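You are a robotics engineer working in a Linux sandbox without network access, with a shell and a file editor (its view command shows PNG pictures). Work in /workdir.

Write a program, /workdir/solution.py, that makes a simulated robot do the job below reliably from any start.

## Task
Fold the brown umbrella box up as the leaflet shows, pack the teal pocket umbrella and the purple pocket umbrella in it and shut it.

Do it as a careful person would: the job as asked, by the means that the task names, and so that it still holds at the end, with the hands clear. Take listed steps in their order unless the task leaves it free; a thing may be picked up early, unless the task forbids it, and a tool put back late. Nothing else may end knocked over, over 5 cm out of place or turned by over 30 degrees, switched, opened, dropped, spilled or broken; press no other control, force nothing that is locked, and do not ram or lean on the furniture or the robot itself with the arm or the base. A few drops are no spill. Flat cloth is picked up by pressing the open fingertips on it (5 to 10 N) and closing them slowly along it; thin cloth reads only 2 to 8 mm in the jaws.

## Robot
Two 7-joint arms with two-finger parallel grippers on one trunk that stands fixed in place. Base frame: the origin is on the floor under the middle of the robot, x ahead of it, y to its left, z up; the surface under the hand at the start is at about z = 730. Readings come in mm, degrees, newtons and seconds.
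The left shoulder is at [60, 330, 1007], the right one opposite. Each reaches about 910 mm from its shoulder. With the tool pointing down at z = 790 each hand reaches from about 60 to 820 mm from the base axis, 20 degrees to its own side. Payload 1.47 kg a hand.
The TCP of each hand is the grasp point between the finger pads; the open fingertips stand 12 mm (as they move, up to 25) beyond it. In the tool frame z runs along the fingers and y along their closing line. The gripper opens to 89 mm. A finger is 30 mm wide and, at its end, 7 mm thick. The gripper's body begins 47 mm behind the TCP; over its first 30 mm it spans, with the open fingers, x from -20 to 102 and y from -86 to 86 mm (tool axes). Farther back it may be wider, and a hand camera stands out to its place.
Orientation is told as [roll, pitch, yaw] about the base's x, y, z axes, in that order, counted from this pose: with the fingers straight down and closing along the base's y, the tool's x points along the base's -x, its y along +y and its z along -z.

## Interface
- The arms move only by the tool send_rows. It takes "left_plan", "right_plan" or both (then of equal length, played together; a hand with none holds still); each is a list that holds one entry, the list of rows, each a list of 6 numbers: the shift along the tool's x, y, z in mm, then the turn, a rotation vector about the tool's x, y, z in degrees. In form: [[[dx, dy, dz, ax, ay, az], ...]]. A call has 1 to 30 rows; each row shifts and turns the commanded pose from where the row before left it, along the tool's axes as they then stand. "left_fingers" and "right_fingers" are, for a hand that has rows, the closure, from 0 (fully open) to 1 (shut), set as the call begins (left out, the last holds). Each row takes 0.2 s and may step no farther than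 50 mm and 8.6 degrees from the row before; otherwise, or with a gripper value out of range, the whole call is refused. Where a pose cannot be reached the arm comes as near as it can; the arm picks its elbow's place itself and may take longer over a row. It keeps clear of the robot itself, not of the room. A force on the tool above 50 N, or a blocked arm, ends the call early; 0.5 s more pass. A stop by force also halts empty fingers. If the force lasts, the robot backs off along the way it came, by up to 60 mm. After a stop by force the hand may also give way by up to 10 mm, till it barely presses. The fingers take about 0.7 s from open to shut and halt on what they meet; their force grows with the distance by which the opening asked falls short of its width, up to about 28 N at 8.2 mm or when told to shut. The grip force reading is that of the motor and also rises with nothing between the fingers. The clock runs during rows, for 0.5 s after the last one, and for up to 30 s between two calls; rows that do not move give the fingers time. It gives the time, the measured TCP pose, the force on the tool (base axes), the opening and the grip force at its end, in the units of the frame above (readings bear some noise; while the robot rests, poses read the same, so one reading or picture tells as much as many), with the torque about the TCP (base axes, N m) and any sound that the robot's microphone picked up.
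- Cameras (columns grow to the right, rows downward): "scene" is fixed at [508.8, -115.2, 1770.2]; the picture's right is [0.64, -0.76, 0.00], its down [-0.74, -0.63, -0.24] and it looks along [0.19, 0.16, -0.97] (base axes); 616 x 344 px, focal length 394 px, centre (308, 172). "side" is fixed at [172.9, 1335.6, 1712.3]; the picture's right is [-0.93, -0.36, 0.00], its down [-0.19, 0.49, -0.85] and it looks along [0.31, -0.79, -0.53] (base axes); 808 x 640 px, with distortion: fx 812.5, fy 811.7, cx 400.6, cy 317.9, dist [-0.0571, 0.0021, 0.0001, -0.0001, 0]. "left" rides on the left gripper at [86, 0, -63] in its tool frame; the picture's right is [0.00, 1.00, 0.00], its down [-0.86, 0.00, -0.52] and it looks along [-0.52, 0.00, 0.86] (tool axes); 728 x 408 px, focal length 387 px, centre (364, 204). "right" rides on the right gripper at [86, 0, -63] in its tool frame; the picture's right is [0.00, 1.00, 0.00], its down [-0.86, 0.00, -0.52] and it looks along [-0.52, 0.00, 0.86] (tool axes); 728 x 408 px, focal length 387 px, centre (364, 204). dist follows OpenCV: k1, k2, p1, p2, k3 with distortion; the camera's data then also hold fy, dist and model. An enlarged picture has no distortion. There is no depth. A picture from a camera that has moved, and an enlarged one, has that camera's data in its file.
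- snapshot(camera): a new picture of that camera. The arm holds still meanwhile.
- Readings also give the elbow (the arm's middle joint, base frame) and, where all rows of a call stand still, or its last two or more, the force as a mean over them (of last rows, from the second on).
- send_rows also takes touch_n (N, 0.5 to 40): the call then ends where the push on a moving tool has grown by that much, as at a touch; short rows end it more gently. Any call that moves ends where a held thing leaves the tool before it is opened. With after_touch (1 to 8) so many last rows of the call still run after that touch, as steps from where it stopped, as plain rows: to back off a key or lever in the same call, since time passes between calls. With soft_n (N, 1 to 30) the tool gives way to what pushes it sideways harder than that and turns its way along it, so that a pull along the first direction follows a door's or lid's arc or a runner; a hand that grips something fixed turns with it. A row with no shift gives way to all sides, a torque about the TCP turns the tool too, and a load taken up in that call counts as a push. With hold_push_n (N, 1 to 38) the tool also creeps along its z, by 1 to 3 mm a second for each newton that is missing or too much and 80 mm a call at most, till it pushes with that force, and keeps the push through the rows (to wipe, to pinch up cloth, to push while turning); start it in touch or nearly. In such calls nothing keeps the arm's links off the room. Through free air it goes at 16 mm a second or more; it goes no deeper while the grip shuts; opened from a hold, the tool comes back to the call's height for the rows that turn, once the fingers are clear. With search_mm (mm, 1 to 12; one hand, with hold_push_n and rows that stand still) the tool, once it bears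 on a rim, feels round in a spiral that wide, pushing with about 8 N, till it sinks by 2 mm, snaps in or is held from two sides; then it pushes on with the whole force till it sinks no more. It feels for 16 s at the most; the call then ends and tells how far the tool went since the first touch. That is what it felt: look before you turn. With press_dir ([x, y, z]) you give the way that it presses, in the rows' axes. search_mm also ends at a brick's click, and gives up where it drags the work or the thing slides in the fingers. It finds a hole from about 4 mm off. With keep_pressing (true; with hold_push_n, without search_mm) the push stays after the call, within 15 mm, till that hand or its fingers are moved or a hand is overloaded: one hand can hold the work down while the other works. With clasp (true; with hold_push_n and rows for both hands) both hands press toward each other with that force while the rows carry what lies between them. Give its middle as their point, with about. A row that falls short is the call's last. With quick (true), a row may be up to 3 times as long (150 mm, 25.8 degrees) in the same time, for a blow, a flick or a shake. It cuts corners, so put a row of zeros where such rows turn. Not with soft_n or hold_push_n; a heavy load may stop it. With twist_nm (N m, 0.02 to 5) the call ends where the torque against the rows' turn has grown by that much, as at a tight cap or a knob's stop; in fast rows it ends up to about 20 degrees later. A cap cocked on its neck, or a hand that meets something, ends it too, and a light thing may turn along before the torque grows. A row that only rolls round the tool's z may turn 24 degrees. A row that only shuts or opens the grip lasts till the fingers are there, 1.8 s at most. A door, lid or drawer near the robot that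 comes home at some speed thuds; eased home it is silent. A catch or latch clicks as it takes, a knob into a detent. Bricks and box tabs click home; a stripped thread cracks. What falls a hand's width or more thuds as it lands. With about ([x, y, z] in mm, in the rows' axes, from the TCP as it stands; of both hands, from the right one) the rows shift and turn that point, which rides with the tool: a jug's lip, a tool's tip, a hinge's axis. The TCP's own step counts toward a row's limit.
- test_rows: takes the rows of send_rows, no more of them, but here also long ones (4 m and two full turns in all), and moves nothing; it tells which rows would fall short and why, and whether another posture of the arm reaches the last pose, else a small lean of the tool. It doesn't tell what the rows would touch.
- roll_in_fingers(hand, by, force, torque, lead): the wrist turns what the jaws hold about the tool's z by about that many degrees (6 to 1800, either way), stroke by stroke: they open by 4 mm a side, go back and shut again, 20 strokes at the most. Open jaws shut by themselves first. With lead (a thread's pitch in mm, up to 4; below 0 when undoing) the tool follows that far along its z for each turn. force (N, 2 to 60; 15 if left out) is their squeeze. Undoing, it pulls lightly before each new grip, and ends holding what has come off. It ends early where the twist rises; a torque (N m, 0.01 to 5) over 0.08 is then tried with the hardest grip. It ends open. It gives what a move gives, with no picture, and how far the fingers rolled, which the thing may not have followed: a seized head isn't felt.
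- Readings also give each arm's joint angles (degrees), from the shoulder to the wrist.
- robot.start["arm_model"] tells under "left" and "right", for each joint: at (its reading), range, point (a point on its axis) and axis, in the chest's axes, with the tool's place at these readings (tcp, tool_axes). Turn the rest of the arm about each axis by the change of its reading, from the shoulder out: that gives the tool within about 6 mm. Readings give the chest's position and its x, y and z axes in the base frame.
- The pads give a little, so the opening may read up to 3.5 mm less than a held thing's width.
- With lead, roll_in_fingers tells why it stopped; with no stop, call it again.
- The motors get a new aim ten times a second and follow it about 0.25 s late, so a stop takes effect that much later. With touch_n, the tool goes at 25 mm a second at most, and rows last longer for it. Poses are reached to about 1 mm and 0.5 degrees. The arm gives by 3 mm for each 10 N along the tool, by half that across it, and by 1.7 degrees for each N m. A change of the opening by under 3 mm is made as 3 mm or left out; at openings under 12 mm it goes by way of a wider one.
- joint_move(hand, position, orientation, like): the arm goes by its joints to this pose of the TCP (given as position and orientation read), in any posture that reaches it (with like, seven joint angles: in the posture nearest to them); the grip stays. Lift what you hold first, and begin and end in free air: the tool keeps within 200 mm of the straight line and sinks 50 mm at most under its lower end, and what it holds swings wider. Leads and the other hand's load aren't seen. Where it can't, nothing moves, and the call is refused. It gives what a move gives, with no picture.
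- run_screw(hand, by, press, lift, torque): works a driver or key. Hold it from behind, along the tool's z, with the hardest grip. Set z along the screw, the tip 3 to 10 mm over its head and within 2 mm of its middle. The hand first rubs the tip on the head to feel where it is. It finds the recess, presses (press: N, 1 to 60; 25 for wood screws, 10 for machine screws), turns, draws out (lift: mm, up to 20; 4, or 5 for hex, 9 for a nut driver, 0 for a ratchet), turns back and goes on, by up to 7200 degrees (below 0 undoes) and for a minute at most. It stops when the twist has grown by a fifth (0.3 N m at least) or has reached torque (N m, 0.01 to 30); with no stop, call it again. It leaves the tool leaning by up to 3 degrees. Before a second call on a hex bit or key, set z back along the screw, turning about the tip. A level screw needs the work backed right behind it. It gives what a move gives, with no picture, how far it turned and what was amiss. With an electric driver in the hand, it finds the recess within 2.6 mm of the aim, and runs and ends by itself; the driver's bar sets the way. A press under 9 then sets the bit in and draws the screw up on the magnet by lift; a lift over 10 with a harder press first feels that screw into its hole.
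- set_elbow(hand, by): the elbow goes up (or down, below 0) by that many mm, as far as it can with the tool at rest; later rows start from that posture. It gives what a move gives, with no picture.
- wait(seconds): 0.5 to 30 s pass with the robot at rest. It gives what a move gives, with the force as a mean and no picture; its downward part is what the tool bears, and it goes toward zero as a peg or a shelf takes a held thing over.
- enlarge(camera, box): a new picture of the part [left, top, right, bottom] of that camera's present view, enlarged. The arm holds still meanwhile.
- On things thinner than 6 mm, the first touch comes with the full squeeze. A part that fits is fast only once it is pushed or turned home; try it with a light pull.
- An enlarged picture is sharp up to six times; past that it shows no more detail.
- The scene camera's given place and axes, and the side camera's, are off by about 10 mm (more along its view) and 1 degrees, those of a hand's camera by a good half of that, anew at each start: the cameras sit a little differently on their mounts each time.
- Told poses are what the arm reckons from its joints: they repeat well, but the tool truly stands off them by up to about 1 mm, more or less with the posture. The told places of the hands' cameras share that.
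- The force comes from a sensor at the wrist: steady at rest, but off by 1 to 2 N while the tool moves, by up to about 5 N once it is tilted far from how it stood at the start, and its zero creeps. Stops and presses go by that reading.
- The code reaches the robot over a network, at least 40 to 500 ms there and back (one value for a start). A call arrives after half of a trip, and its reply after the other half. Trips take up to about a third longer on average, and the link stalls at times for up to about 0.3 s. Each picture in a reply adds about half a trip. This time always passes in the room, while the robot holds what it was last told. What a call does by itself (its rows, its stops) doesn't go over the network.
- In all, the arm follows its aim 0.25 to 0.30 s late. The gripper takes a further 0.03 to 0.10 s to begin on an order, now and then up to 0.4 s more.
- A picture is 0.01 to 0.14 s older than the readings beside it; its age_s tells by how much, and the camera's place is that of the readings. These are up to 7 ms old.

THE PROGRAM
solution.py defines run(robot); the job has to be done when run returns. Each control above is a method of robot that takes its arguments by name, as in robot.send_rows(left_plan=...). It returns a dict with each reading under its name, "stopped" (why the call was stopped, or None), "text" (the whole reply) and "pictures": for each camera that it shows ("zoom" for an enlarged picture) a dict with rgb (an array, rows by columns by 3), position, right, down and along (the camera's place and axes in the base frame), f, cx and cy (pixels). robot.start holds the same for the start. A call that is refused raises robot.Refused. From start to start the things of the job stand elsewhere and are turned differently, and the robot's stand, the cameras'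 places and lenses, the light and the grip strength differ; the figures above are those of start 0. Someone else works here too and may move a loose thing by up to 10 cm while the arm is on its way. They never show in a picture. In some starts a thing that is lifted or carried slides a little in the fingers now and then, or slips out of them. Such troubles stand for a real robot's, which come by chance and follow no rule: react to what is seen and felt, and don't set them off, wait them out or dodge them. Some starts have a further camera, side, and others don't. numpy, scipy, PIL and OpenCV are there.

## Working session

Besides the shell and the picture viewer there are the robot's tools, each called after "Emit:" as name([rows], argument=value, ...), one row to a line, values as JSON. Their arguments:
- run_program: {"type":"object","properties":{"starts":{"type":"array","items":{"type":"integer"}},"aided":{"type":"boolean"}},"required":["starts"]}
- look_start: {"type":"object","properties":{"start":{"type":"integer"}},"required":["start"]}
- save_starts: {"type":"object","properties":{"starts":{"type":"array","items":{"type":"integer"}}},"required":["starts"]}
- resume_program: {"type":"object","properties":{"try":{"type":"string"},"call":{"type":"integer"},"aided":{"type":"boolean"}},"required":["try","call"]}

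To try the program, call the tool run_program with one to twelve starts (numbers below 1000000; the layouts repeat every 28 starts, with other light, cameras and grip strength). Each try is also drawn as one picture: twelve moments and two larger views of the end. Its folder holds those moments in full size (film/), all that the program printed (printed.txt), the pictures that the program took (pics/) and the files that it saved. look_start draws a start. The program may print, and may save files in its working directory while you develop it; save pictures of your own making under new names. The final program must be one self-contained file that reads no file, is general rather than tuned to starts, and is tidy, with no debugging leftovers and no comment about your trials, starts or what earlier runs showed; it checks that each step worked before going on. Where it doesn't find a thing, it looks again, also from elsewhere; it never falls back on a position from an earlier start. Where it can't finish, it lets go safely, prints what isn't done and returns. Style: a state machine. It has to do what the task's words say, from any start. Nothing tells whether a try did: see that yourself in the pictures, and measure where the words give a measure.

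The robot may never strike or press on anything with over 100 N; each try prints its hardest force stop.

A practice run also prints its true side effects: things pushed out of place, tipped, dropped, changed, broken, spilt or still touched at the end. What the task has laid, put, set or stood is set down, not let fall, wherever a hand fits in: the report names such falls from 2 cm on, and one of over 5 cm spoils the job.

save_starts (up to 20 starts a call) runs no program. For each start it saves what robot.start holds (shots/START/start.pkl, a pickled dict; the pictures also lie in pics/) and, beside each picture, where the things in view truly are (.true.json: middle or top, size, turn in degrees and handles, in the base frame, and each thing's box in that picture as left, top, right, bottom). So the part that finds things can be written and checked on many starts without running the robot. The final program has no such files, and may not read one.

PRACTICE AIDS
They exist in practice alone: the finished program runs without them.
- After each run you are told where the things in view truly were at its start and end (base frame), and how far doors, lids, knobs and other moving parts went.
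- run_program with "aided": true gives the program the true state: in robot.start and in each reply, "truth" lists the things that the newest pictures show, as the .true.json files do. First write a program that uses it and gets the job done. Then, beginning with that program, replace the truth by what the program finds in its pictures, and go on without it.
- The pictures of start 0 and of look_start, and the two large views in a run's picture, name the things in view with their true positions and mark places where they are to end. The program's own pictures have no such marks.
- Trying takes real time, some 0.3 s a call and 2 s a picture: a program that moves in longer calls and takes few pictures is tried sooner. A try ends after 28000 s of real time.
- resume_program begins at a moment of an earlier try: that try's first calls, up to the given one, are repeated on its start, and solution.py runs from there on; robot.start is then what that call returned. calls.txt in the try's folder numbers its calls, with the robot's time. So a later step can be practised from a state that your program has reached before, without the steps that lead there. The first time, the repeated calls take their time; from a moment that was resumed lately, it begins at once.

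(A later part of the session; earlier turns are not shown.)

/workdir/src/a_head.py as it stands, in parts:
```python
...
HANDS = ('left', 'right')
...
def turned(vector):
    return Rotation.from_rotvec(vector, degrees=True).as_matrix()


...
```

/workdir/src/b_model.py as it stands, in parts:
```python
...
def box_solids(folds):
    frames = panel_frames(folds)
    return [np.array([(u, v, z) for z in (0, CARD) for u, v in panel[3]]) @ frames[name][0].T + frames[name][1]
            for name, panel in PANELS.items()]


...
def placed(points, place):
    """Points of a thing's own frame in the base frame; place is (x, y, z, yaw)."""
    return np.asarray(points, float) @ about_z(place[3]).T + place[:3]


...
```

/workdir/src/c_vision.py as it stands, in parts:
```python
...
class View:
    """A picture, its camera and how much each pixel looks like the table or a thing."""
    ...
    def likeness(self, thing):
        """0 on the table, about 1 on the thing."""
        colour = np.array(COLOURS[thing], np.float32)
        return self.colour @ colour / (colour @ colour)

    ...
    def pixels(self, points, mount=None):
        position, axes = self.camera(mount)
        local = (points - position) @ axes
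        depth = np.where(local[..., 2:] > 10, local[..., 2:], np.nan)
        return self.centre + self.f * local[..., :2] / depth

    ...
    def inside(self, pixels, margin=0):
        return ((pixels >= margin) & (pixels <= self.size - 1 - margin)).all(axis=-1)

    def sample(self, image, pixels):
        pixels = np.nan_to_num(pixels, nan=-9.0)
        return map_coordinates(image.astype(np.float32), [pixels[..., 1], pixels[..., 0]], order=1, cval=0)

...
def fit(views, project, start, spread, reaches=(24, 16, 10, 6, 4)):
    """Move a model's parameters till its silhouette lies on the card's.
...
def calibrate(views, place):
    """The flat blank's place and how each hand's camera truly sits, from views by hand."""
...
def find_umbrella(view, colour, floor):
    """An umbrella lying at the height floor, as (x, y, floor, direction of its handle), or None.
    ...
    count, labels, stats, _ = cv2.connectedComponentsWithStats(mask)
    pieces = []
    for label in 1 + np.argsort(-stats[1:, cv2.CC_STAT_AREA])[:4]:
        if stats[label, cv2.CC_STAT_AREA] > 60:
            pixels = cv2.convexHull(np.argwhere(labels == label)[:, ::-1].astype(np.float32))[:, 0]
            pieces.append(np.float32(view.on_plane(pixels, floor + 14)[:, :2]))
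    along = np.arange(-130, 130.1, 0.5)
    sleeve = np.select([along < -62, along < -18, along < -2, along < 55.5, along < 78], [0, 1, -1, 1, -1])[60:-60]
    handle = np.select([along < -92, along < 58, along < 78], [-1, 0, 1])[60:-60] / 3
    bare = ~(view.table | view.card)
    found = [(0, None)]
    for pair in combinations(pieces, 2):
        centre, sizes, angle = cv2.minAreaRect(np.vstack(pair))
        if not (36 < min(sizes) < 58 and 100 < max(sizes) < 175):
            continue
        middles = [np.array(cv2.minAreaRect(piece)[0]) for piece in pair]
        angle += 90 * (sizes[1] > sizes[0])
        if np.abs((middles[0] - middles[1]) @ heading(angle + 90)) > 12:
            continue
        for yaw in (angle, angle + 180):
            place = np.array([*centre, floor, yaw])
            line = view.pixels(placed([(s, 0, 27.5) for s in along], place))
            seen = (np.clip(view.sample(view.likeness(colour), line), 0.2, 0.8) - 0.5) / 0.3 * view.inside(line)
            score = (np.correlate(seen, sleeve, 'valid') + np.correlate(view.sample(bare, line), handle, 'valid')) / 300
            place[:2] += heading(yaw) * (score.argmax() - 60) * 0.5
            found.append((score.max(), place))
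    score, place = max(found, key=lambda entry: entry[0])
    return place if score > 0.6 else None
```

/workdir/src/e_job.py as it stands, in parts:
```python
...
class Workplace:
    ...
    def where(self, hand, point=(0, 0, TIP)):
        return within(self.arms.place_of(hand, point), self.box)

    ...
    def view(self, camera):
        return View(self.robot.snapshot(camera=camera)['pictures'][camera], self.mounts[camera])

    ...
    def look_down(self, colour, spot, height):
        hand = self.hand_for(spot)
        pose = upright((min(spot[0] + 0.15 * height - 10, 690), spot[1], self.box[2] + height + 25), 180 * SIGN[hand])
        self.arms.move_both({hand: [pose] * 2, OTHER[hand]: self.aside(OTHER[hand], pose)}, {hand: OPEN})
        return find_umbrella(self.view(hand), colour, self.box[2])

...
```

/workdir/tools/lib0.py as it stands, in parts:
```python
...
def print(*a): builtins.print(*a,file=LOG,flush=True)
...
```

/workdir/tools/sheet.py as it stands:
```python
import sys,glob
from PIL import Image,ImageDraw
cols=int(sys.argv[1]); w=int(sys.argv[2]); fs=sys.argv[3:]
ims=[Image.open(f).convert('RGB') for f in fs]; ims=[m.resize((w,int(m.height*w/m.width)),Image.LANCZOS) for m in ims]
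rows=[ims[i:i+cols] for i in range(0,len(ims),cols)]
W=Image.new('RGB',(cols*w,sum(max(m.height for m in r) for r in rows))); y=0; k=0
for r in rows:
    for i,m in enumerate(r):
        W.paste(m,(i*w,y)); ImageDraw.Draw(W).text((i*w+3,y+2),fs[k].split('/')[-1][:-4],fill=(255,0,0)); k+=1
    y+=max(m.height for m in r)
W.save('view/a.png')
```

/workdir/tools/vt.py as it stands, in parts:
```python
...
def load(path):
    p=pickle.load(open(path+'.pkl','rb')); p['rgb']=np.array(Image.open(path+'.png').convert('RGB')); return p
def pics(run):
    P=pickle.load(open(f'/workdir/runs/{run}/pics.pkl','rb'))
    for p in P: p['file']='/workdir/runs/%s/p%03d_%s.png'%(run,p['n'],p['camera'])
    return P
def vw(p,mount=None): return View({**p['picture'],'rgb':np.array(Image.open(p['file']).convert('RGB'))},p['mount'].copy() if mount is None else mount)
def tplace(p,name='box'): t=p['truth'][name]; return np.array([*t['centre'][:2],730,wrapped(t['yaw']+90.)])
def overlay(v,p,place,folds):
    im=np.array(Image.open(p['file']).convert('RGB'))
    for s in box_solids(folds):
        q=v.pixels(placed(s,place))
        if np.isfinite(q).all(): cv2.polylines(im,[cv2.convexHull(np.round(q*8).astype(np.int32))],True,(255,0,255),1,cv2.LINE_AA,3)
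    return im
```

```bash
cd /workdir; cat tools/vt.py; cat /tmp/t5.py; ls runs | tail -20; nproc; free -g
```

```text
import sys,pickle,json,glob,os
exec(''.join(open('/workdir/src/'+f).read() for f in sorted(os.listdir('/workdir/src')) if f.endswith('.py')))
from PIL import Image
np.set_printoptions(suppress=True,precision=2,linewidth=200)
def load(path):
    p=pickle.load(open(path+'.pkl','rb')); p['rgb']=np.array(Image.open(path+'.png').convert('RGB')); return p
def pics(run):
    P=pickle.load(open(f'/workdir/runs/{run}/pics.pkl','rb'))
    for p in P: p['file']='/workdir/runs/%s/p%03d_%s.png'%(run,p['n'],p['camera'])
    return P
def vw(p,mount=None): return View({**p['picture'],'rgb':np.array(Image.open(p['file']).convert('RGB'))},p['mount'].copy() if mount is None else mount)
def tplace(p,name='box'): t=p['truth'][name]; return np.array([*t['centre'][:2],730,wrapped(t['yaw']+90.)])
def overlay(v,p,place,folds):
    im=np.array(Image.open(p['file']).convert('RGB'))
    for s in box_solids(folds):
        q=v.pixels(placed(s,place))
        if np.isfinite(q).all(): cv2.polylines(im,[cv2.convexHull(np.round(q*8).astype(np.int32))],True,(255,0,255),1,cv2.LINE_AA,3)
    return im
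exec(open('/workdir/tools/vt.py').read())
import time
for r in ('031_start6','031_start0','031_start3','031_start14'):
    P=pics(r); V={h:[vw(p,np.zeros(6)) for p in P[:8] if p['camera']==h] for h in HANDS}; T=tplace(P[0])
    s=search_box(V['left']+V['right'],{},T+[20,-10,0,7],150,45)
    for d in ([0,0,0,0],[8,-6,0,3]):
        t=time.time(); x,m,ok=calibrate(V,s+d); print(r,x-T,m['left'],m['right'],ok,'%.1fs'%(time.time()-t))
    o=''
    for p in P[:8]+[p for p in P if 'find_umbrella' in p['stack'] or p['state']=='pack']:
        for c in UMBRELLAS:
            if p['camera']=='scene': continue
            u=find_umbrella(vw(p,m[p['camera']]),c,730)
            if u is not None: e=within(np.r_[u[:2],730],tplace(p,c)); o+=' %d%s %.1f,%.1f/%.0f'%(p['n'],c[0],e[0],e[1],wrapped(u[3]-tplace(p,c)[3]))
    print(o)
019_start6
020_start0
020_start6
021_start0
021_start6
022_start6
023_start6
024_start6
025_start6
026_start6
027_start6
028_start6
029_start6
030_start6
031_start0
031_start11
031_start14
031_start21
031_start3
031_start6
2
               total        used        free      shared  buff/cache   available
Mem:               3           0           3           0           0           3
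Swap:              0           0           0
```

```bash
cd /workdir; python3 - <<'E'
import re
p='src/c_vision.py'; s=open(p).read()
s=s.replace("np.correlate(view.sample(bare, line), handle, 'valid')","np.correlate(view.sample(bare, line) * view.inside(line), handle, 'valid')")
open(p,'w').write(s)
E
python3 /tmp/t5.py; python3 tools/sheet.py 2 728 runs/031_start14/p242_*.png start0/pics/000_scene.png; ls runs/031_start14 | head -80 | tr '\n' ' '
```

```text
031_start6 [-2.24 -0.56 -0.12 -0.69] [  0.78  -2.95 -10.58  -0.1    0.29   0.4 ] [  2.19  -1.61 -10.16  -0.5   -0.54   0.5 ] False 1.6s
031_start6 [-2.19 -0.51 -0.12 -0.67] [  0.75  -3.   -10.59  -0.1    0.3    0.38] [  2.12  -1.6  -10.1   -0.5   -0.54   0.49] False 1.5s
 2t -1.2,-2.0/-1 3p -0.3,-3.7/0 5t -0.9,0.6/-1 6p -4.1,-0.6/0 8p -3.8,3.0/-0
031_start0 [0.23 0.48 0.12 0.01] [3.54 2.71 5.25 0.26 0.6  0.21] [-2.66 -6.35 -1.26 -0.45  0.07 -0.02] True 1.6s
031_start0 [0.23 0.48 0.12 0.01] [3.53 2.71 5.25 0.26 0.6  0.21] [-2.66 -6.36 -1.26 -0.45  0.07 -0.02] True 1.7s
 2t 0.7,0.7/-0 3p 1.5,-3.9/-1 5t 1.6,0.5/-1 6p -2.1,0.4/-1
031_start3 [-0.85  0.05  0.05 -0.1 ] [-1.39 -4.46 -2.   -0.06  0.19 -0.56] [-4.61  0.29 -1.29  0.16 -0.08 -0.55] True 1.5s
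031_start3 [-0.85  0.05  0.05 -0.09] [-1.39 -4.46 -2.   -0.06  0.2  -0.56] [-4.62  0.28 -1.29  0.16 -0.08 -0.55] True 1.5s
 2t -2.1,1.5/1 3p 0.7,-0.6/0 5t -2.3,1.3/1 6p -1.6,0.5/0
031_start14 [-1.5  -0.8   0.31  0.12] [-0.46 -2.19 17.82 -0.36  0.37 -0.17] [-0.76 -0.44  6.58 -0.48 -0.17 -0.43] True 1.5s
031_start14 [-1.5  -0.8   0.31  0.13] [-0.47 -2.19 17.82 -0.36  0.37 -0.17] [-0.76 -0.45  6.59 -0.48 -0.17 -0.43] True 1.3s
 2t -0.9,-0.4/1 3p -0.4,-0.5/0 5t -2.4,1.5/1 6p -1.2,-0.7/1 8p -1.7,9.7/-7 180t -2.3,1.8/0 182p -1.1,-0.2/0 240p -1.0,1.6/0 242t -23.2,1.6/-180
calls.txt film film.png log.txt p002_left.png p003_right.png p005_left.png p006_right.png p008_left.png p009_right.png p011_left.png p012_right.png p014_left.png p015_right.png p017_left.png p018_right.png p023_right.png p037_left.png p038_right.png p046_left.png p047_right.png p052_left.png p066_left.png p067_right.png p072_left.png p086_left.png p087_right.png p092_right.png p106_left.png p107_right.png p114_left.png p123_left.png p140_left.png p141_right.png p146_left.png p160_left.png p161_right.png p166_right.png p180_left.png p182_right.png p184_left.png p185_right.png p187_left.png p188_right.png p196_left.png p197_right.png p203_left.png p217_left.png p218_right.png p223_left.png p239_left.png p240_right.png p242_left.png p247_left.png p253_scene.png pics pics.pkl printed.txt solution.py states.pkl 
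```

View /workdir/view/a.png

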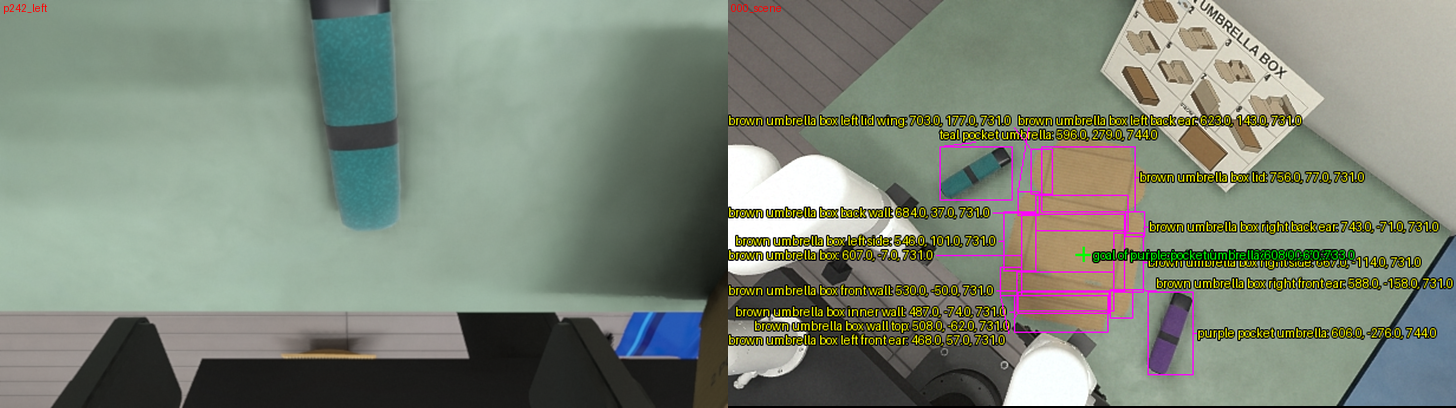

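```bash
cd /workdir; cat > /tmp/t6.py <<'E'
exec(open('/workdir/tools/vt.py').read())
P=pics('031_start14')
for p in P:
  if p['n'] in (242,180,240):
    c='teal' if p['camera']=='left' else 'purple'
    v=vw(p); T=tplace(p,c); print(p['n'],T,p['picture']['position'])
    al=np.arange(-100,100,4.); line=v.pixels(placed([(s,0,27.5) for s in al],T))
    print(' '.join('%d:%.1f%s'%(a,l,'b' if b else '') for a,l,b,i in zip(al,v.sample(v.likeness(c),line),v.sample(~(v.table|v.card),line)>.5,v.inside(line)) if i))
    print(find_umbrella(v,c,730))
E
python3 /tmp/t6.py
```

```text
180 [488. 273. 730.   5.] [585.4 273.5 994.9]
-100:0.0 -96:-0.0 -92:0.0 -88:-0.0 -84:0.0 -80:0.4b -76:0.7b -72:0.8b -68:0.9b -64:1.0b -60:1.0b -56:1.1b -52:1.1b -48:1.2b -44:1.2b -40:1.2b -36:1.2b -32:1.2b -28:1.3b -24:1.3b -20:0.3b -16:-0.2b -12:-0.1b -8:-0.2b -4:0.9b 0:1.1b 4:1.1b 8:1.0b 12:1.0b 16:1.0b 20:1.1b 24:1.1b 28:1.1b 32:1.2b 36:1.2b 40:1.2b 44:1.2b 48:1.1b 52:0.9b 56:-0.1b 60:-0.2b 64:-0.1b 68:-0.1b 72:-0.1b
[485.53 274.57 730.     5.37]
240 [ 517. -242.  730.    7.] [ 417.3 -289.6  982.8]
-100:0.0 -96:0.0 -92:0.0 -88:0.0 -84:0.6b -80:1.1b -76:1.1b -72:1.1b -68:1.2b -64:1.2b -60:1.2b -56:1.1b -52:1.2b -48:1.2b -44:1.2b -40:1.2b -36:1.2b -32:1.2b -28:1.1b -24:1.2b -20:1.0b -16:0.3b -12:0.3b -8:0.2b -4:0.6b 0:1.1b 4:1.0b 8:1.0b 12:1.0b 16:1.0b 20:1.0b 24:1.1b 28:1.0b 32:1.0b 36:1.0b 40:1.0b 44:1.0b 48:1.0b 52:1.0b 56:0.3b 60:0.2b 64:0.3b 68:0.2b 72:0.3b 76:0.3b 80:0.2b 84:-0.0 88:-0.0 92:-0.0 96:-0.0
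[ 515.81 -240.54  730.      7.32]
242 [488. 273. 730.   5.] [570.3 273.6 993.4]
-100:-0.0 -96:-0.0 -92:0.0 -88:-0.0 -84:0.0 -80:0.5b -76:0.7b -72:0.9b -68:1.0b -64:1.1b -60:1.1b -56:1.1b -52:1.2b -48:1.2b -44:1.3b -40:1.3b -36:1.3b -32:1.3b -28:1.3b -24:1.3b -20:0.2b -16:-0.2b -12:-0.1b -8:-0.1b -4:1.0b 0:1.1b 4:1.1b 8:1.0b 12:1.0b 16:1.0b 20:1.1b 24:1.1b 28:1.2b 32:1.2b 36:1.2b 40:1.2b 44:1.1b 48:1.1b 52:0.9b 56:-0.2b 60:-0.1b
[464.69 272.58 730.   185.29]
```

```bash
cd /workdir; python3 - <<'E'
p='src/c_vision.py'; s=open(p).read()
s=s.replace("handle = np.select([along < -92, along < 58, along < 78], [-1, 0, 1])[60:-60] / 3","handle = np.select([along < -90, along < 58, along < 78], [-0.2, 0, 1])[60:-60]")
s=s.replace("bare = ~(view.table | view.card)","bare = np.where(view.table | view.card, -1, 1)")
s=s.replace("np.correlate(view.sample(bare, line) * view.inside(line), handle, 'valid')) / 300","np.correlate(view.sample(bare, line), handle, 'valid')) / 340")
open(p,'w').write(s)
p='src/e_job.py'; s=open(p).read()
s=s.replace("spot[0] + 0.15 * height - 10, 690","spot[0] + 0.15 * height + 15, 690")
open(p,'w').write(s)
E
python3 /tmp/t5.py; grep -n "calib\|pic\|^   #[0-9] \|^   #1[0-2] " runs/031_start6/log.txt | head -20; python3 - <<'E'
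import pickle
for r in ('031_start6','031_start0','031_start3','031_start14'):
    P=pickle.load(open(f'/workdir/runs/{r}/pics.pkl','rb'))
    print(r,[ (p['n'],p['picture'].get('age_s')) for p in P[:8]])
E
```

```text
031_start6 [-2.24 -0.56 -0.12 -0.69] [  0.78  -2.95 -10.58  -0.1    0.29   0.4 ] [  2.19  -1.61 -10.16  -0.5   -0.54   0.5 ] False 1.6s
031_start6 [-2.19 -0.51 -0.12 -0.67] [  0.75  -3.   -10.59  -0.1    0.3    0.38] [  2.12  -1.6  -10.1   -0.5   -0.54   0.49] False 1.7s
 2t -1.2,-2.0/-1 3p -0.8,-3.7/0 5t -0.9,0.6/-1 6p -4.1,-0.6/0 8p -3.8,3.0/-0
031_start0 [0.23 0.48 0.12 0.01] [3.54 2.71 5.25 0.26 0.6  0.21] [-2.66 -6.35 -1.26 -0.45  0.07 -0.02] True 1.3s
031_start0 [0.23 0.48 0.12 0.01] [3.53 2.71 5.25 0.26 0.6  0.21] [-2.66 -6.36 -1.26 -0.45  0.07 -0.02] True 1.7s
 2t 0.7,0.7/-0 3p 1.5,-3.9/-1 5t 1.6,0.5/-1 6p -2.1,0.4/-1
031_start3 [-0.85  0.05  0.05 -0.1 ] [-1.39 -4.46 -2.   -0.06  0.19 -0.56] [-4.61  0.29 -1.29  0.16 -0.08 -0.55] True 1.6s
031_start3 [-0.85  0.05  0.05 -0.09] [-1.39 -4.46 -2.   -0.06  0.2  -0.56] [-4.62  0.28 -1.29  0.16 -0.08 -0.55] True 1.2s
 2t -2.1,1.5/1 3p 0.7,-0.6/0 5t -2.3,1.3/1 6p -1.6,0.5/0
031_start14 [-1.5  -0.8   0.31  0.12] [-0.46 -2.19 17.82 -0.36  0.37 -0.17] [-0.76 -0.44  6.58 -0.48 -0.17 -0.43] True 1.4s
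031_start14 [-1.5  -0.8   0.31  0.13] [-0.47 -2.19 17.82 -0.36  0.37 -0.17] [-0.76 -0.45  6.59 -0.48 -0.17 -0.43] True 1.3s
 2t -0.9,-0.4/1 3p -0.4,-0.5/0 5t -2.4,1.5/1 6p -1.2,-0.7/1 8p -1.7,9.7/-7 180t -2.3,1.8/0 182p -1.1,-0.2/0 240p -1.0,1.6/0 242t -2.7,1.7/0
2:   #1 t2 L -90.5,199.9,257.9 F0.2,-0.1,-0.3 g89 R -89.9,-200.0,258.2 F0.1,-0.2,-0.2 g89 box=475,56,731/0/0 teal=526,321,744/19/0 purple=518,-217,744/-1/0
3:   #2 pic left 
4:   #3 pic right 
5:   #4 t9 L 50.2,200.0,238.6 F-0.1,0.0,-0.4 g89 R 49.8,-200.7,238.4 F-0.2,0.5,-0.1 g89 
6:   #5 pic left 
7:   #6 pic right 
8:   #7 t12 L 40.0,139.1,248.4 F0.0,0.2,-0.3 g89 R 40.1,-140.0,248.5 F0.0,-0.1,-0.3 g89 
9:   #8 pic left 
10:   #9 pic right 
11:   #10 t14 L 19.3,119.7,138.2 F-0.1,0.0,0.3 g89 R 19.1,-120.2,138.1 F0.0,0.1,-0.2 g89 
12:   #11 pic left 
13:   #12 pic right 
14:   calib 472.8,55.5,729.9,-0.7,0.8,-3.0,-10.6,-0.1,0.3,0.4,2.2,-1.6,-10.1,-0.5,-0.5,0.5 err -2.2,-0.6/-0.7 sd 0.2,0.2,1.0 ag 0.96,0.92,1.00,1.00,0.53,1.00,0.97,0.98
22:   #17 pic scene box=475,56,731/0/0 teal=526,321,744/19/0 purple=518,-217,744/-1/0
031_start6 [(2, 0.07), (3, 0.07), (5, 0.069), (6, 0.082), (8, 0.077), (9, 0.091), (11, 0.093), (12, 0.073)]
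031_start0 [(2, 0.02), (3, 0.049), (5, 0.022), (6, 0.017), (8, 0.034), (9, 0.04), (11, 0.041), (12, 0.043)]
031_start3 [(2, 0.124), (3, 0.133), (5, 0.116), (6, 0.122), (8, 0.108), (9, 0.1), (11, 0.114), (12, 0.117)]
031_start14 [(2, 0.041), (3, 0.038), (5, 0.045), (6, 0.036), (8, 0.025), (9, 0.028), (11, 0.029), (12, 0.046)]
```

```bash
cd /workdir; python3 - <<'E'
import pickle,glob
for n in range(28):
    s=pickle.load(open(f'shots/{n}/start.pkl','rb'))
    print(n,{c:(round(p['f']),p['rgb'].shape[:2],p['cx'],p['cy'],p.get('dist')) for c,p in s['pictures'].items() if c!='side'})
E
cat > /tmp/t7.py <<'E'
exec(open('/workdir/tools/vt.py').read())
P=pics('031_start6'); V={h:[vw(p,np.zeros(6)) for p in P[:8] if p['camera']==h] for h in HANDS}; T=tplace(P[0])
x,m,ok=calibrate(V,T)
ims=[overlay(vw(p,m[p['camera']]),p,x,{}) for p in P[:4]]
Image.fromarray(np.vstack([np.hstack(ims[:2]),np.hstack(ims[2:])])).save('view/a.png')
E
python3 /tmp/t7.py
```

```text
0 {'scene': (394, (344, 616), 308.0, 172.0, None), 'right': (387, (408, 728), 364.0, 204.0, None), 'left': (387, (408, 728), 364.0, 204.0, None)}
1 {'scene': (383, (344, 616), 308.0, 172.0, None), 'right': (387, (408, 728), 364.0, 204.0, None), 'left': (387, (408, 728), 364.0, 204.0, None)}
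2 {'scene': (434, (344, 616), 308.0, 172.0, None), 'right': (387, (408, 728), 364.0, 204.0, None), 'left': (387, (408, 728), 364.0, 204.0, None)}
3 {'scene': (473, (344, 616), 308.0, 172.0, None), 'right': (387, (408, 728), 364.0, 204.0, None), 'left': (387, (408, 728), 364.0, 204.0, None)}
4 {'scene': (359, (344, 616), 308.0, 172.0, None), 'right': (387, (408, 728), 364.0, 204.0, None), 'left': (387, (408, 728), 364.0, 204.0, None)}
5 {'scene': (473, (344, 616), 308.0, 172.0, None), 'right': (387, (408, 728), 364.0, 204.0, None), 'left': (387, (408, 728), 364.0, 204.0, None)}
6 {'scene': (356, (344, 616), 308.0, 172.0, None), 'right': (387, (408, 728), 364.0, 204.0, None), 'left': (387, (408, 728), 364.0, 204.0, None)}
7 {'scene': (404, (344, 616), 308.0, 172.0, None), 'right': (387, (408, 728), 364.0, 204.0, None), 'left': (387, (408, 728), 364.0, 204.0, None)}
8 {'scene': (389, (344, 616), 308.0, 172.0, None), 'right': (387, (408, 728), 364.0, 204.0, None), 'left': (387, (408, 728), 364.0, 204.0, None)}
9 {'scene': (258, (344, 616), 308.0, 172.0, None), 'right': (387, (408, 728), 364.0, 204.0, None), 'left': (387, (408, 728), 364.0, 204.0, None)}
10 {'scene': (301, (344, 616), 308.0, 172.0, None), 'right': (387, (408, 728), 364.0, 204.0, None), 'left': (387, (408, 728), 364.0, 204.0, None)}
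11 {'scene': (431, (344, 616), 308.0, 172.0, None), 'right': (387, (408, 728), 364.0, 204.0, None), 'left': (387, (408, 728), 364.0, 204.0, None)}
12 {'scene': (473, (344, 616), 308.0, 172.0, None), 'right': (387, (408, 728), 364.0, 204.0, None), 'left': (387, (408, 728), 364.0, 204.0, None)}
13 {'scene': (473, (344, 616), 308.0, 172.0, None), 'right': (387, (408, 728), 364.0, 204.0, None), 'left': (387, (408, 728), 364.0, 204.0, None)}
14 {'scene': (317, (344, 616), 308.0, 172.0, None), 'right': (387, (408, 728), 364.0, 204.0, None), 'left': (387, (408, 728), 364.0, 204.0, None)}
15 {'scene': (424, (344, 616), 308.0, 172.0, None), 'right': (387, (408, 728), 364.0, 204.0, None), 'left': (387, (408, 728), 364.0, 204.0, None)}
16 {'scene': (418, (344, 616), 308.0, 172.0, None), 'right': (387, (408, 728), 364.0, 204.0, None), 'left': (387, (408, 728), 364.0, 204.0, None)}
17 {'scene': (473, (344, 616), 308.0, 172.0, None), 'right': (387, (408, 728), 364.0, 204.0, None), 'left': (387, (408, 728), 364.0, 204.0, None)}
18 {'scene': (322, (344, 616), 308.0, 172.0, None), 'right': (387, (408, 728), 364.0, 204.0, None), 'left': (387, (408, 728), 364.0, 204.0, None)}
19 {'scene': (328, (344, 616), 308.0, 172.0, None), 'right': (387, (408, 728), 364.0, 204.0, None), 'left': (387, (408, 728), 364.0, 204.0, None)}
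20 {'scene': (390, (344, 616), 308.0, 172.0, None), 'right': (387, (408, 728), 364.0, 204.0, None), 'left': (387, (408, 728), 364.0, 204.0, None)}
21 {'scene': (442, (344, 616), 308.0, 172.0, None), 'right': (387, (408, 728), 364.0, 204.0, None), 'left': (387, (408, 728), 364.0, 204.0, None)}
22 {'scene': (385, (344, 616), 308.0, 172.0, None), 'right': (387, (408, 728), 364.0, 204.0, None), 'left': (387, (408, 728), 364.0, 204.0, None)}
23 {'scene': (308, (344, 616), 308.0, 172.0, None), 'right': (387, (408, 728), 364.0, 204.0, None), 'left': (387, (408, 728), 364.0, 204.0, None)}
24 {'scene': (473, (344, 616), 308.0, 172.0, None), 'right': (387, (408, 728), 364.0, 204.0, None), 'left': (387, (408, 728), 364.0, 204.0, None)}
25 {'scene': (305, (344, 616), 308.0, 172.0, None), 'right': (387, (408, 728), 364.0, 204.0, None), 'left': (387, (408, 728), 364.0, 204.0, None)}
26 {'scene': (376, (344, 616), 308.0, 172.0, None), 'right': (387, (408, 728), 364.0, 204.0, None), 'left': (387, (408, 728), 364.0, 204.0, None)}
27 {'scene': (376, (344, 616), 308.0, 172.0, None), 'right': (387, (408, 728), 364.0, 204.0, None), 'left': (387, (408, 728), 364.0, 204.0, None)}
```

View /workdir/view/a.png

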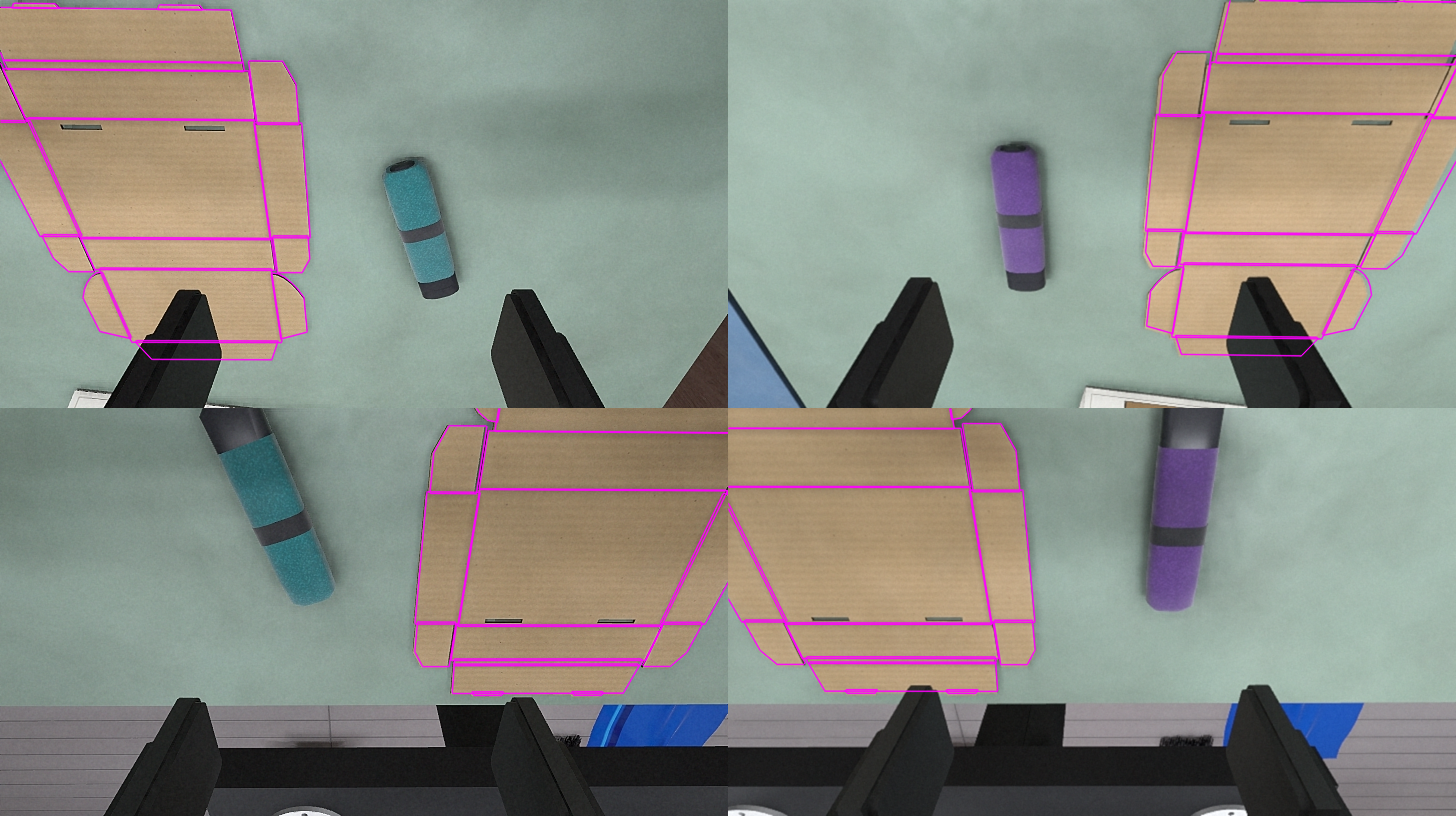

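```bash
cd /workdir; cat > /tmp/t8.py <<'E'
exec(open('/workdir/tools/vt.py').read())
for r in ('031_start6','031_start0','031_start3','031_start14'):
  P=pics(r); V={h:[vw(p,np.zeros(6)) for p in P[:8] if p['camera']==h] for h in HANDS}; T=tplace(P[0])
  solids=box_solids({})
  for h in HANDS:
    for ff in (1e-4,4):
        def project(x,view):
            view.f=387*(1+x[10]/100); return [view.pixels(placed(s,x[:4]),x[4:10]) for s in solids]
        x,d,ag=fit(V[h],project,[*T,*np.zeros(7)],[20,20,1,5,5,5,9,.7,.7,.7,ff],(36,30,24,18,12,12,12,12,8,8,6,4,4))
        print(r,h,x[:4]-T,x[4:],ag)
E
python3 /tmp/t8.py; python3 - <<'E'
import pickle
for n in (6,0,3,14):
    s=pickle.load(open(f'/workdir/shots/{n}/start.pkl','rb')); print(n,s['chest position'],s['chest axes'])
E
```

```text
031_start6 left [-0.89  0.18 -0.04 -0.06] [ -0.15  -3.67 -10.95  -0.09   0.6   -0.15   0.  ] [1.   0.95 1.   1.  ]
031_start6 left [-0.91  0.21 -0.04 -0.07] [ -0.12  -3.78 -11.26  -0.1    0.59  -0.14   0.1 ] [1.   0.95 1.   1.  ]
031_start6 right [-4.62 -2.23 -0.06 -0.17] [  2.25  -2.68 -10.87  -0.48  -0.24   0.08   0.  ] [0.92 1.   1.   1.  ]
031_start6 right [-4.72 -2.3  -0.07 -0.11] [  1.98  -2.91 -12.26  -0.52  -0.2    0.02   0.46] [0.91 1.   1.   1.  ]
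031_start0 left [0.79 0.59 0.   0.23] [3.12 2.7  5.47 0.29 0.72 0.04 0.  ] [1.   1.   1.   0.99]
031_start0 left [ 0.63  0.63 -0.01  0.16] [3.46 2.31 3.95 0.22 0.65 0.09 0.52] [1.   1.   1.   0.99]
031_start0 right [-0.86 -1.95  0.16  0.18] [-1.68 -8.37 -2.12 -0.44  0.09 -0.21  0.  ] [1. 1. 1. 1.]
031_start0 right [-0.97 -1.99  0.14  0.2 ] [-1.93 -8.39 -3.14 -0.45  0.13 -0.23  0.33] [1. 1. 1. 1.]
031_start3 left [-0.97  0.71  0.08 -0.28] [-0.57 -5.06 -2.23 -0.1   0.06 -0.46  0.  ] [1.   1.   0.99 1.  ]
031_start3 left [-0.95  0.74  0.08 -0.27] [-0.62 -5.22 -2.69 -0.12  0.07 -0.46  0.18] [1.   1.   0.99 1.  ]
031_start3 right [ 0.07 -1.18  0.   -0.58] [-3.69 -0.98 -1.86  0.16 -0.36 -0.13  0.  ] [1. 1. 1. 1.]
031_start3 right [-0.03 -1.21 -0.01 -0.57] [-3.89 -0.88 -2.82  0.17 -0.32 -0.13  0.32] [1. 1. 1. 1.]
031_start14 left [-0.85  0.61  0.26  0.14] [ 0.56 -3.91 17.34 -0.46  0.32 -0.24  0.  ] [1.   0.93 1.   0.99]
031_start14 left [-0.88  0.65  0.26  0.12] [ 0.59 -3.98 16.99 -0.47  0.32 -0.22  0.14] [1.   0.95 1.   0.99]
031_start14 right [-0.93 -1.25  0.09 -0.19] [ 0.09 -1.15  6.78 -0.49 -0.35 -0.17  0.  ] [1.   0.99 1.   1.  ]
031_start14 right [-0.96 -1.26  0.09 -0.18] [ 0.04 -1.19  6.54 -0.5  -0.35 -0.17  0.08] [1.   0.99 1.   1.  ]
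6 [-0.0, 0.1, 1007.1] [[1.0, 0.0004, 0.0], [-0.0004, 1.0, 0.0], [0.0, 0.0, 1.0]]
0 [0.0, 0.0, 1007.0] [[1.0, 0.0004, 0.0], [-0.0004, 1.0, 0.0], [0.0, 0.0, 1.0]]
3 [0.1, 0.0, 1007.0] [[1.0, 0.0004, 0.0], [-0.0004, 1.0, 0.0], [0.0, 0.0, 1.0]]
14 [-0.1, -0.0, 1007.0] [[1.0, 0.0004, 0.0], [-0.0004, 1.0, 0.0], [0.0, 0.0, 1.0]]
```

```bash
cd /workdir; cat > /tmp/t8.py <<'E'
exec(open('/workdir/tools/vt.py').read())
def camera(self, mount=None):
    mount = self.mount if mount is None else mount
    return self.position + self.axes @ mount[:3]+np.r_[mount[6:8],0], turned([*mount[8:],0])@self.axes @ turned(mount[3:6])
View.camera=camera
for r in ('031_start6','031_start0','031_start3','031_start14'):
  P=pics(r); V={h:[vw(p,np.zeros(10)) for p in P[:8] if p['camera']==h] for h in HANDS}; T=tplace(P[0])
  solids=box_solids({}); offset = {id(view): 4 + 10 * k for k, hand in enumerate(HANDS) for view in V[hand]}
  for a,b in ((1,1e-4),(1e-4,.2),(.7,.15)):
        def project(x,view): return [view.pixels(placed(s,x[:4]),x[offset[id(view)]:][:10]) for s in solids]
        x,d,ag=fit(V['left']+V['right'],project,[*T,*np.zeros(20)],[20,20,1,5]+[5,5,9,.7,.7,.7,a,a,b,b]*2,(36,30,24,18,12,12,12,12,8,8,6,4,4))
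        print(r,x[:4]-T,x[4:14],x[14:],ag.min().round(2))
E
python3 /tmp/t8.py
```

```text
031_start6 [-2.82 -1.05 -0.09 -0.29] [  0.28  -3.56 -11.    -0.1    0.48   0.04  -1.4   -1.1   -0.     0.  ] [  2.44  -2.72 -11.02  -0.48  -0.31   0.18   1.41   1.1    0.    -0.  ] 0.93
031_start6 [-1.96 -0.21 -0.11 -0.16] [  0.19  -3.48 -11.01  -0.05   0.5   -0.04  -0.    -0.    -0.06   0.08] [ 1.2  -1.23 -9.72 -0.17 -0.2   0.16  0.    0.    0.36 -0.26] 0.99
031_start6 [-2.03 -0.63 -0.1  -0.16] [  0.1   -3.38 -10.86  -0.04   0.53  -0.06  -0.7   -0.33  -0.07   0.02] [  1.59  -1.82 -10.13  -0.29  -0.22   0.14   0.71   0.33   0.23  -0.19] 0.94
031_start0 [-0.11 -0.71  0.15  0.16] [ 3.27  2.8   5.18  0.28  0.67  0.1  -0.66 -1.18 -0.    0.  ] [-1.74 -8.35 -2.32 -0.44  0.08 -0.19  0.66  1.18  0.    0.  ] 1.0
031_start0 [-0.79  0.15  0.14  0.06] [ 2.92  2.48  5.32  0.23  0.65  0.19 -0.   -0.   -0.03  0.1 ] [-1.6  -6.99 -1.27 -0.17  0.03 -0.09  0.    0.    0.34  0.07] 0.94
031_start0 [-0.61 -0.13  0.14  0.08] [ 3.23  2.64  5.23  0.26  0.64  0.16 -0.58 -0.52 -0.01  0.04] [-1.64 -7.34 -1.87 -0.25  0.05 -0.13  0.59  0.52  0.22  0.1 ] 0.99
031_start3 [-0.77 -0.18  0.08 -0.38] [-0.35 -5.25 -2.31 -0.13  0.02 -0.38  0.4  -0.87 -0.   -0.  ] [-3.96 -0.75 -2.05  0.16 -0.27 -0.28 -0.4   0.87  0.    0.  ] 0.99
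031_start3 [-0.49 -0.03  0.07 -0.6 ] [ 0.47 -4.87 -1.64 -0.04 -0.11 -0.2  -0.   -0.   -0.14 -0.17] [-3.54 -0.02 -1.69  0.32 -0.38 -0.11  0.    0.    0.19  0.09] 1.0
031_start3 [-0.52 -0.13  0.07 -0.58] [ 0.44 -5.01 -1.85 -0.07 -0.1  -0.22 -0.04 -0.41 -0.09 -0.16] [-3.54 -0.4  -1.98  0.25 -0.37 -0.13  0.04  0.41  0.1   0.09] 1.0
031_start14 [-1.13 -0.29  0.34 -0.07] [ 1.18 -3.9  17.13 -0.49  0.2  -0.07 -0.02 -0.91 -0.   -0.  ] [-0.2  -0.93  6.37 -0.49 -0.29 -0.25  0.03  0.91  0.   -0.  ] 0.99
031_start14 [ 0.1  -0.17  0.33 -0.1 ] [ 1.48 -2.94 17.58 -0.3   0.19 -0.08 -0.   -0.   -0.15 -0.16] [-0.09 -0.45  7.19 -0.37 -0.35 -0.2   0.    0.    0.18 -0.12] 0.99
031_start14 [-0.1  -0.26  0.33 -0.12] [ 1.53 -3.1  17.44 -0.33  0.18 -0.07 -0.25 -0.37 -0.1  -0.16] [-0.08 -0.73  6.85 -0.43 -0.34 -0.2   0.25  0.37  0.1  -0.08] 1.0
```

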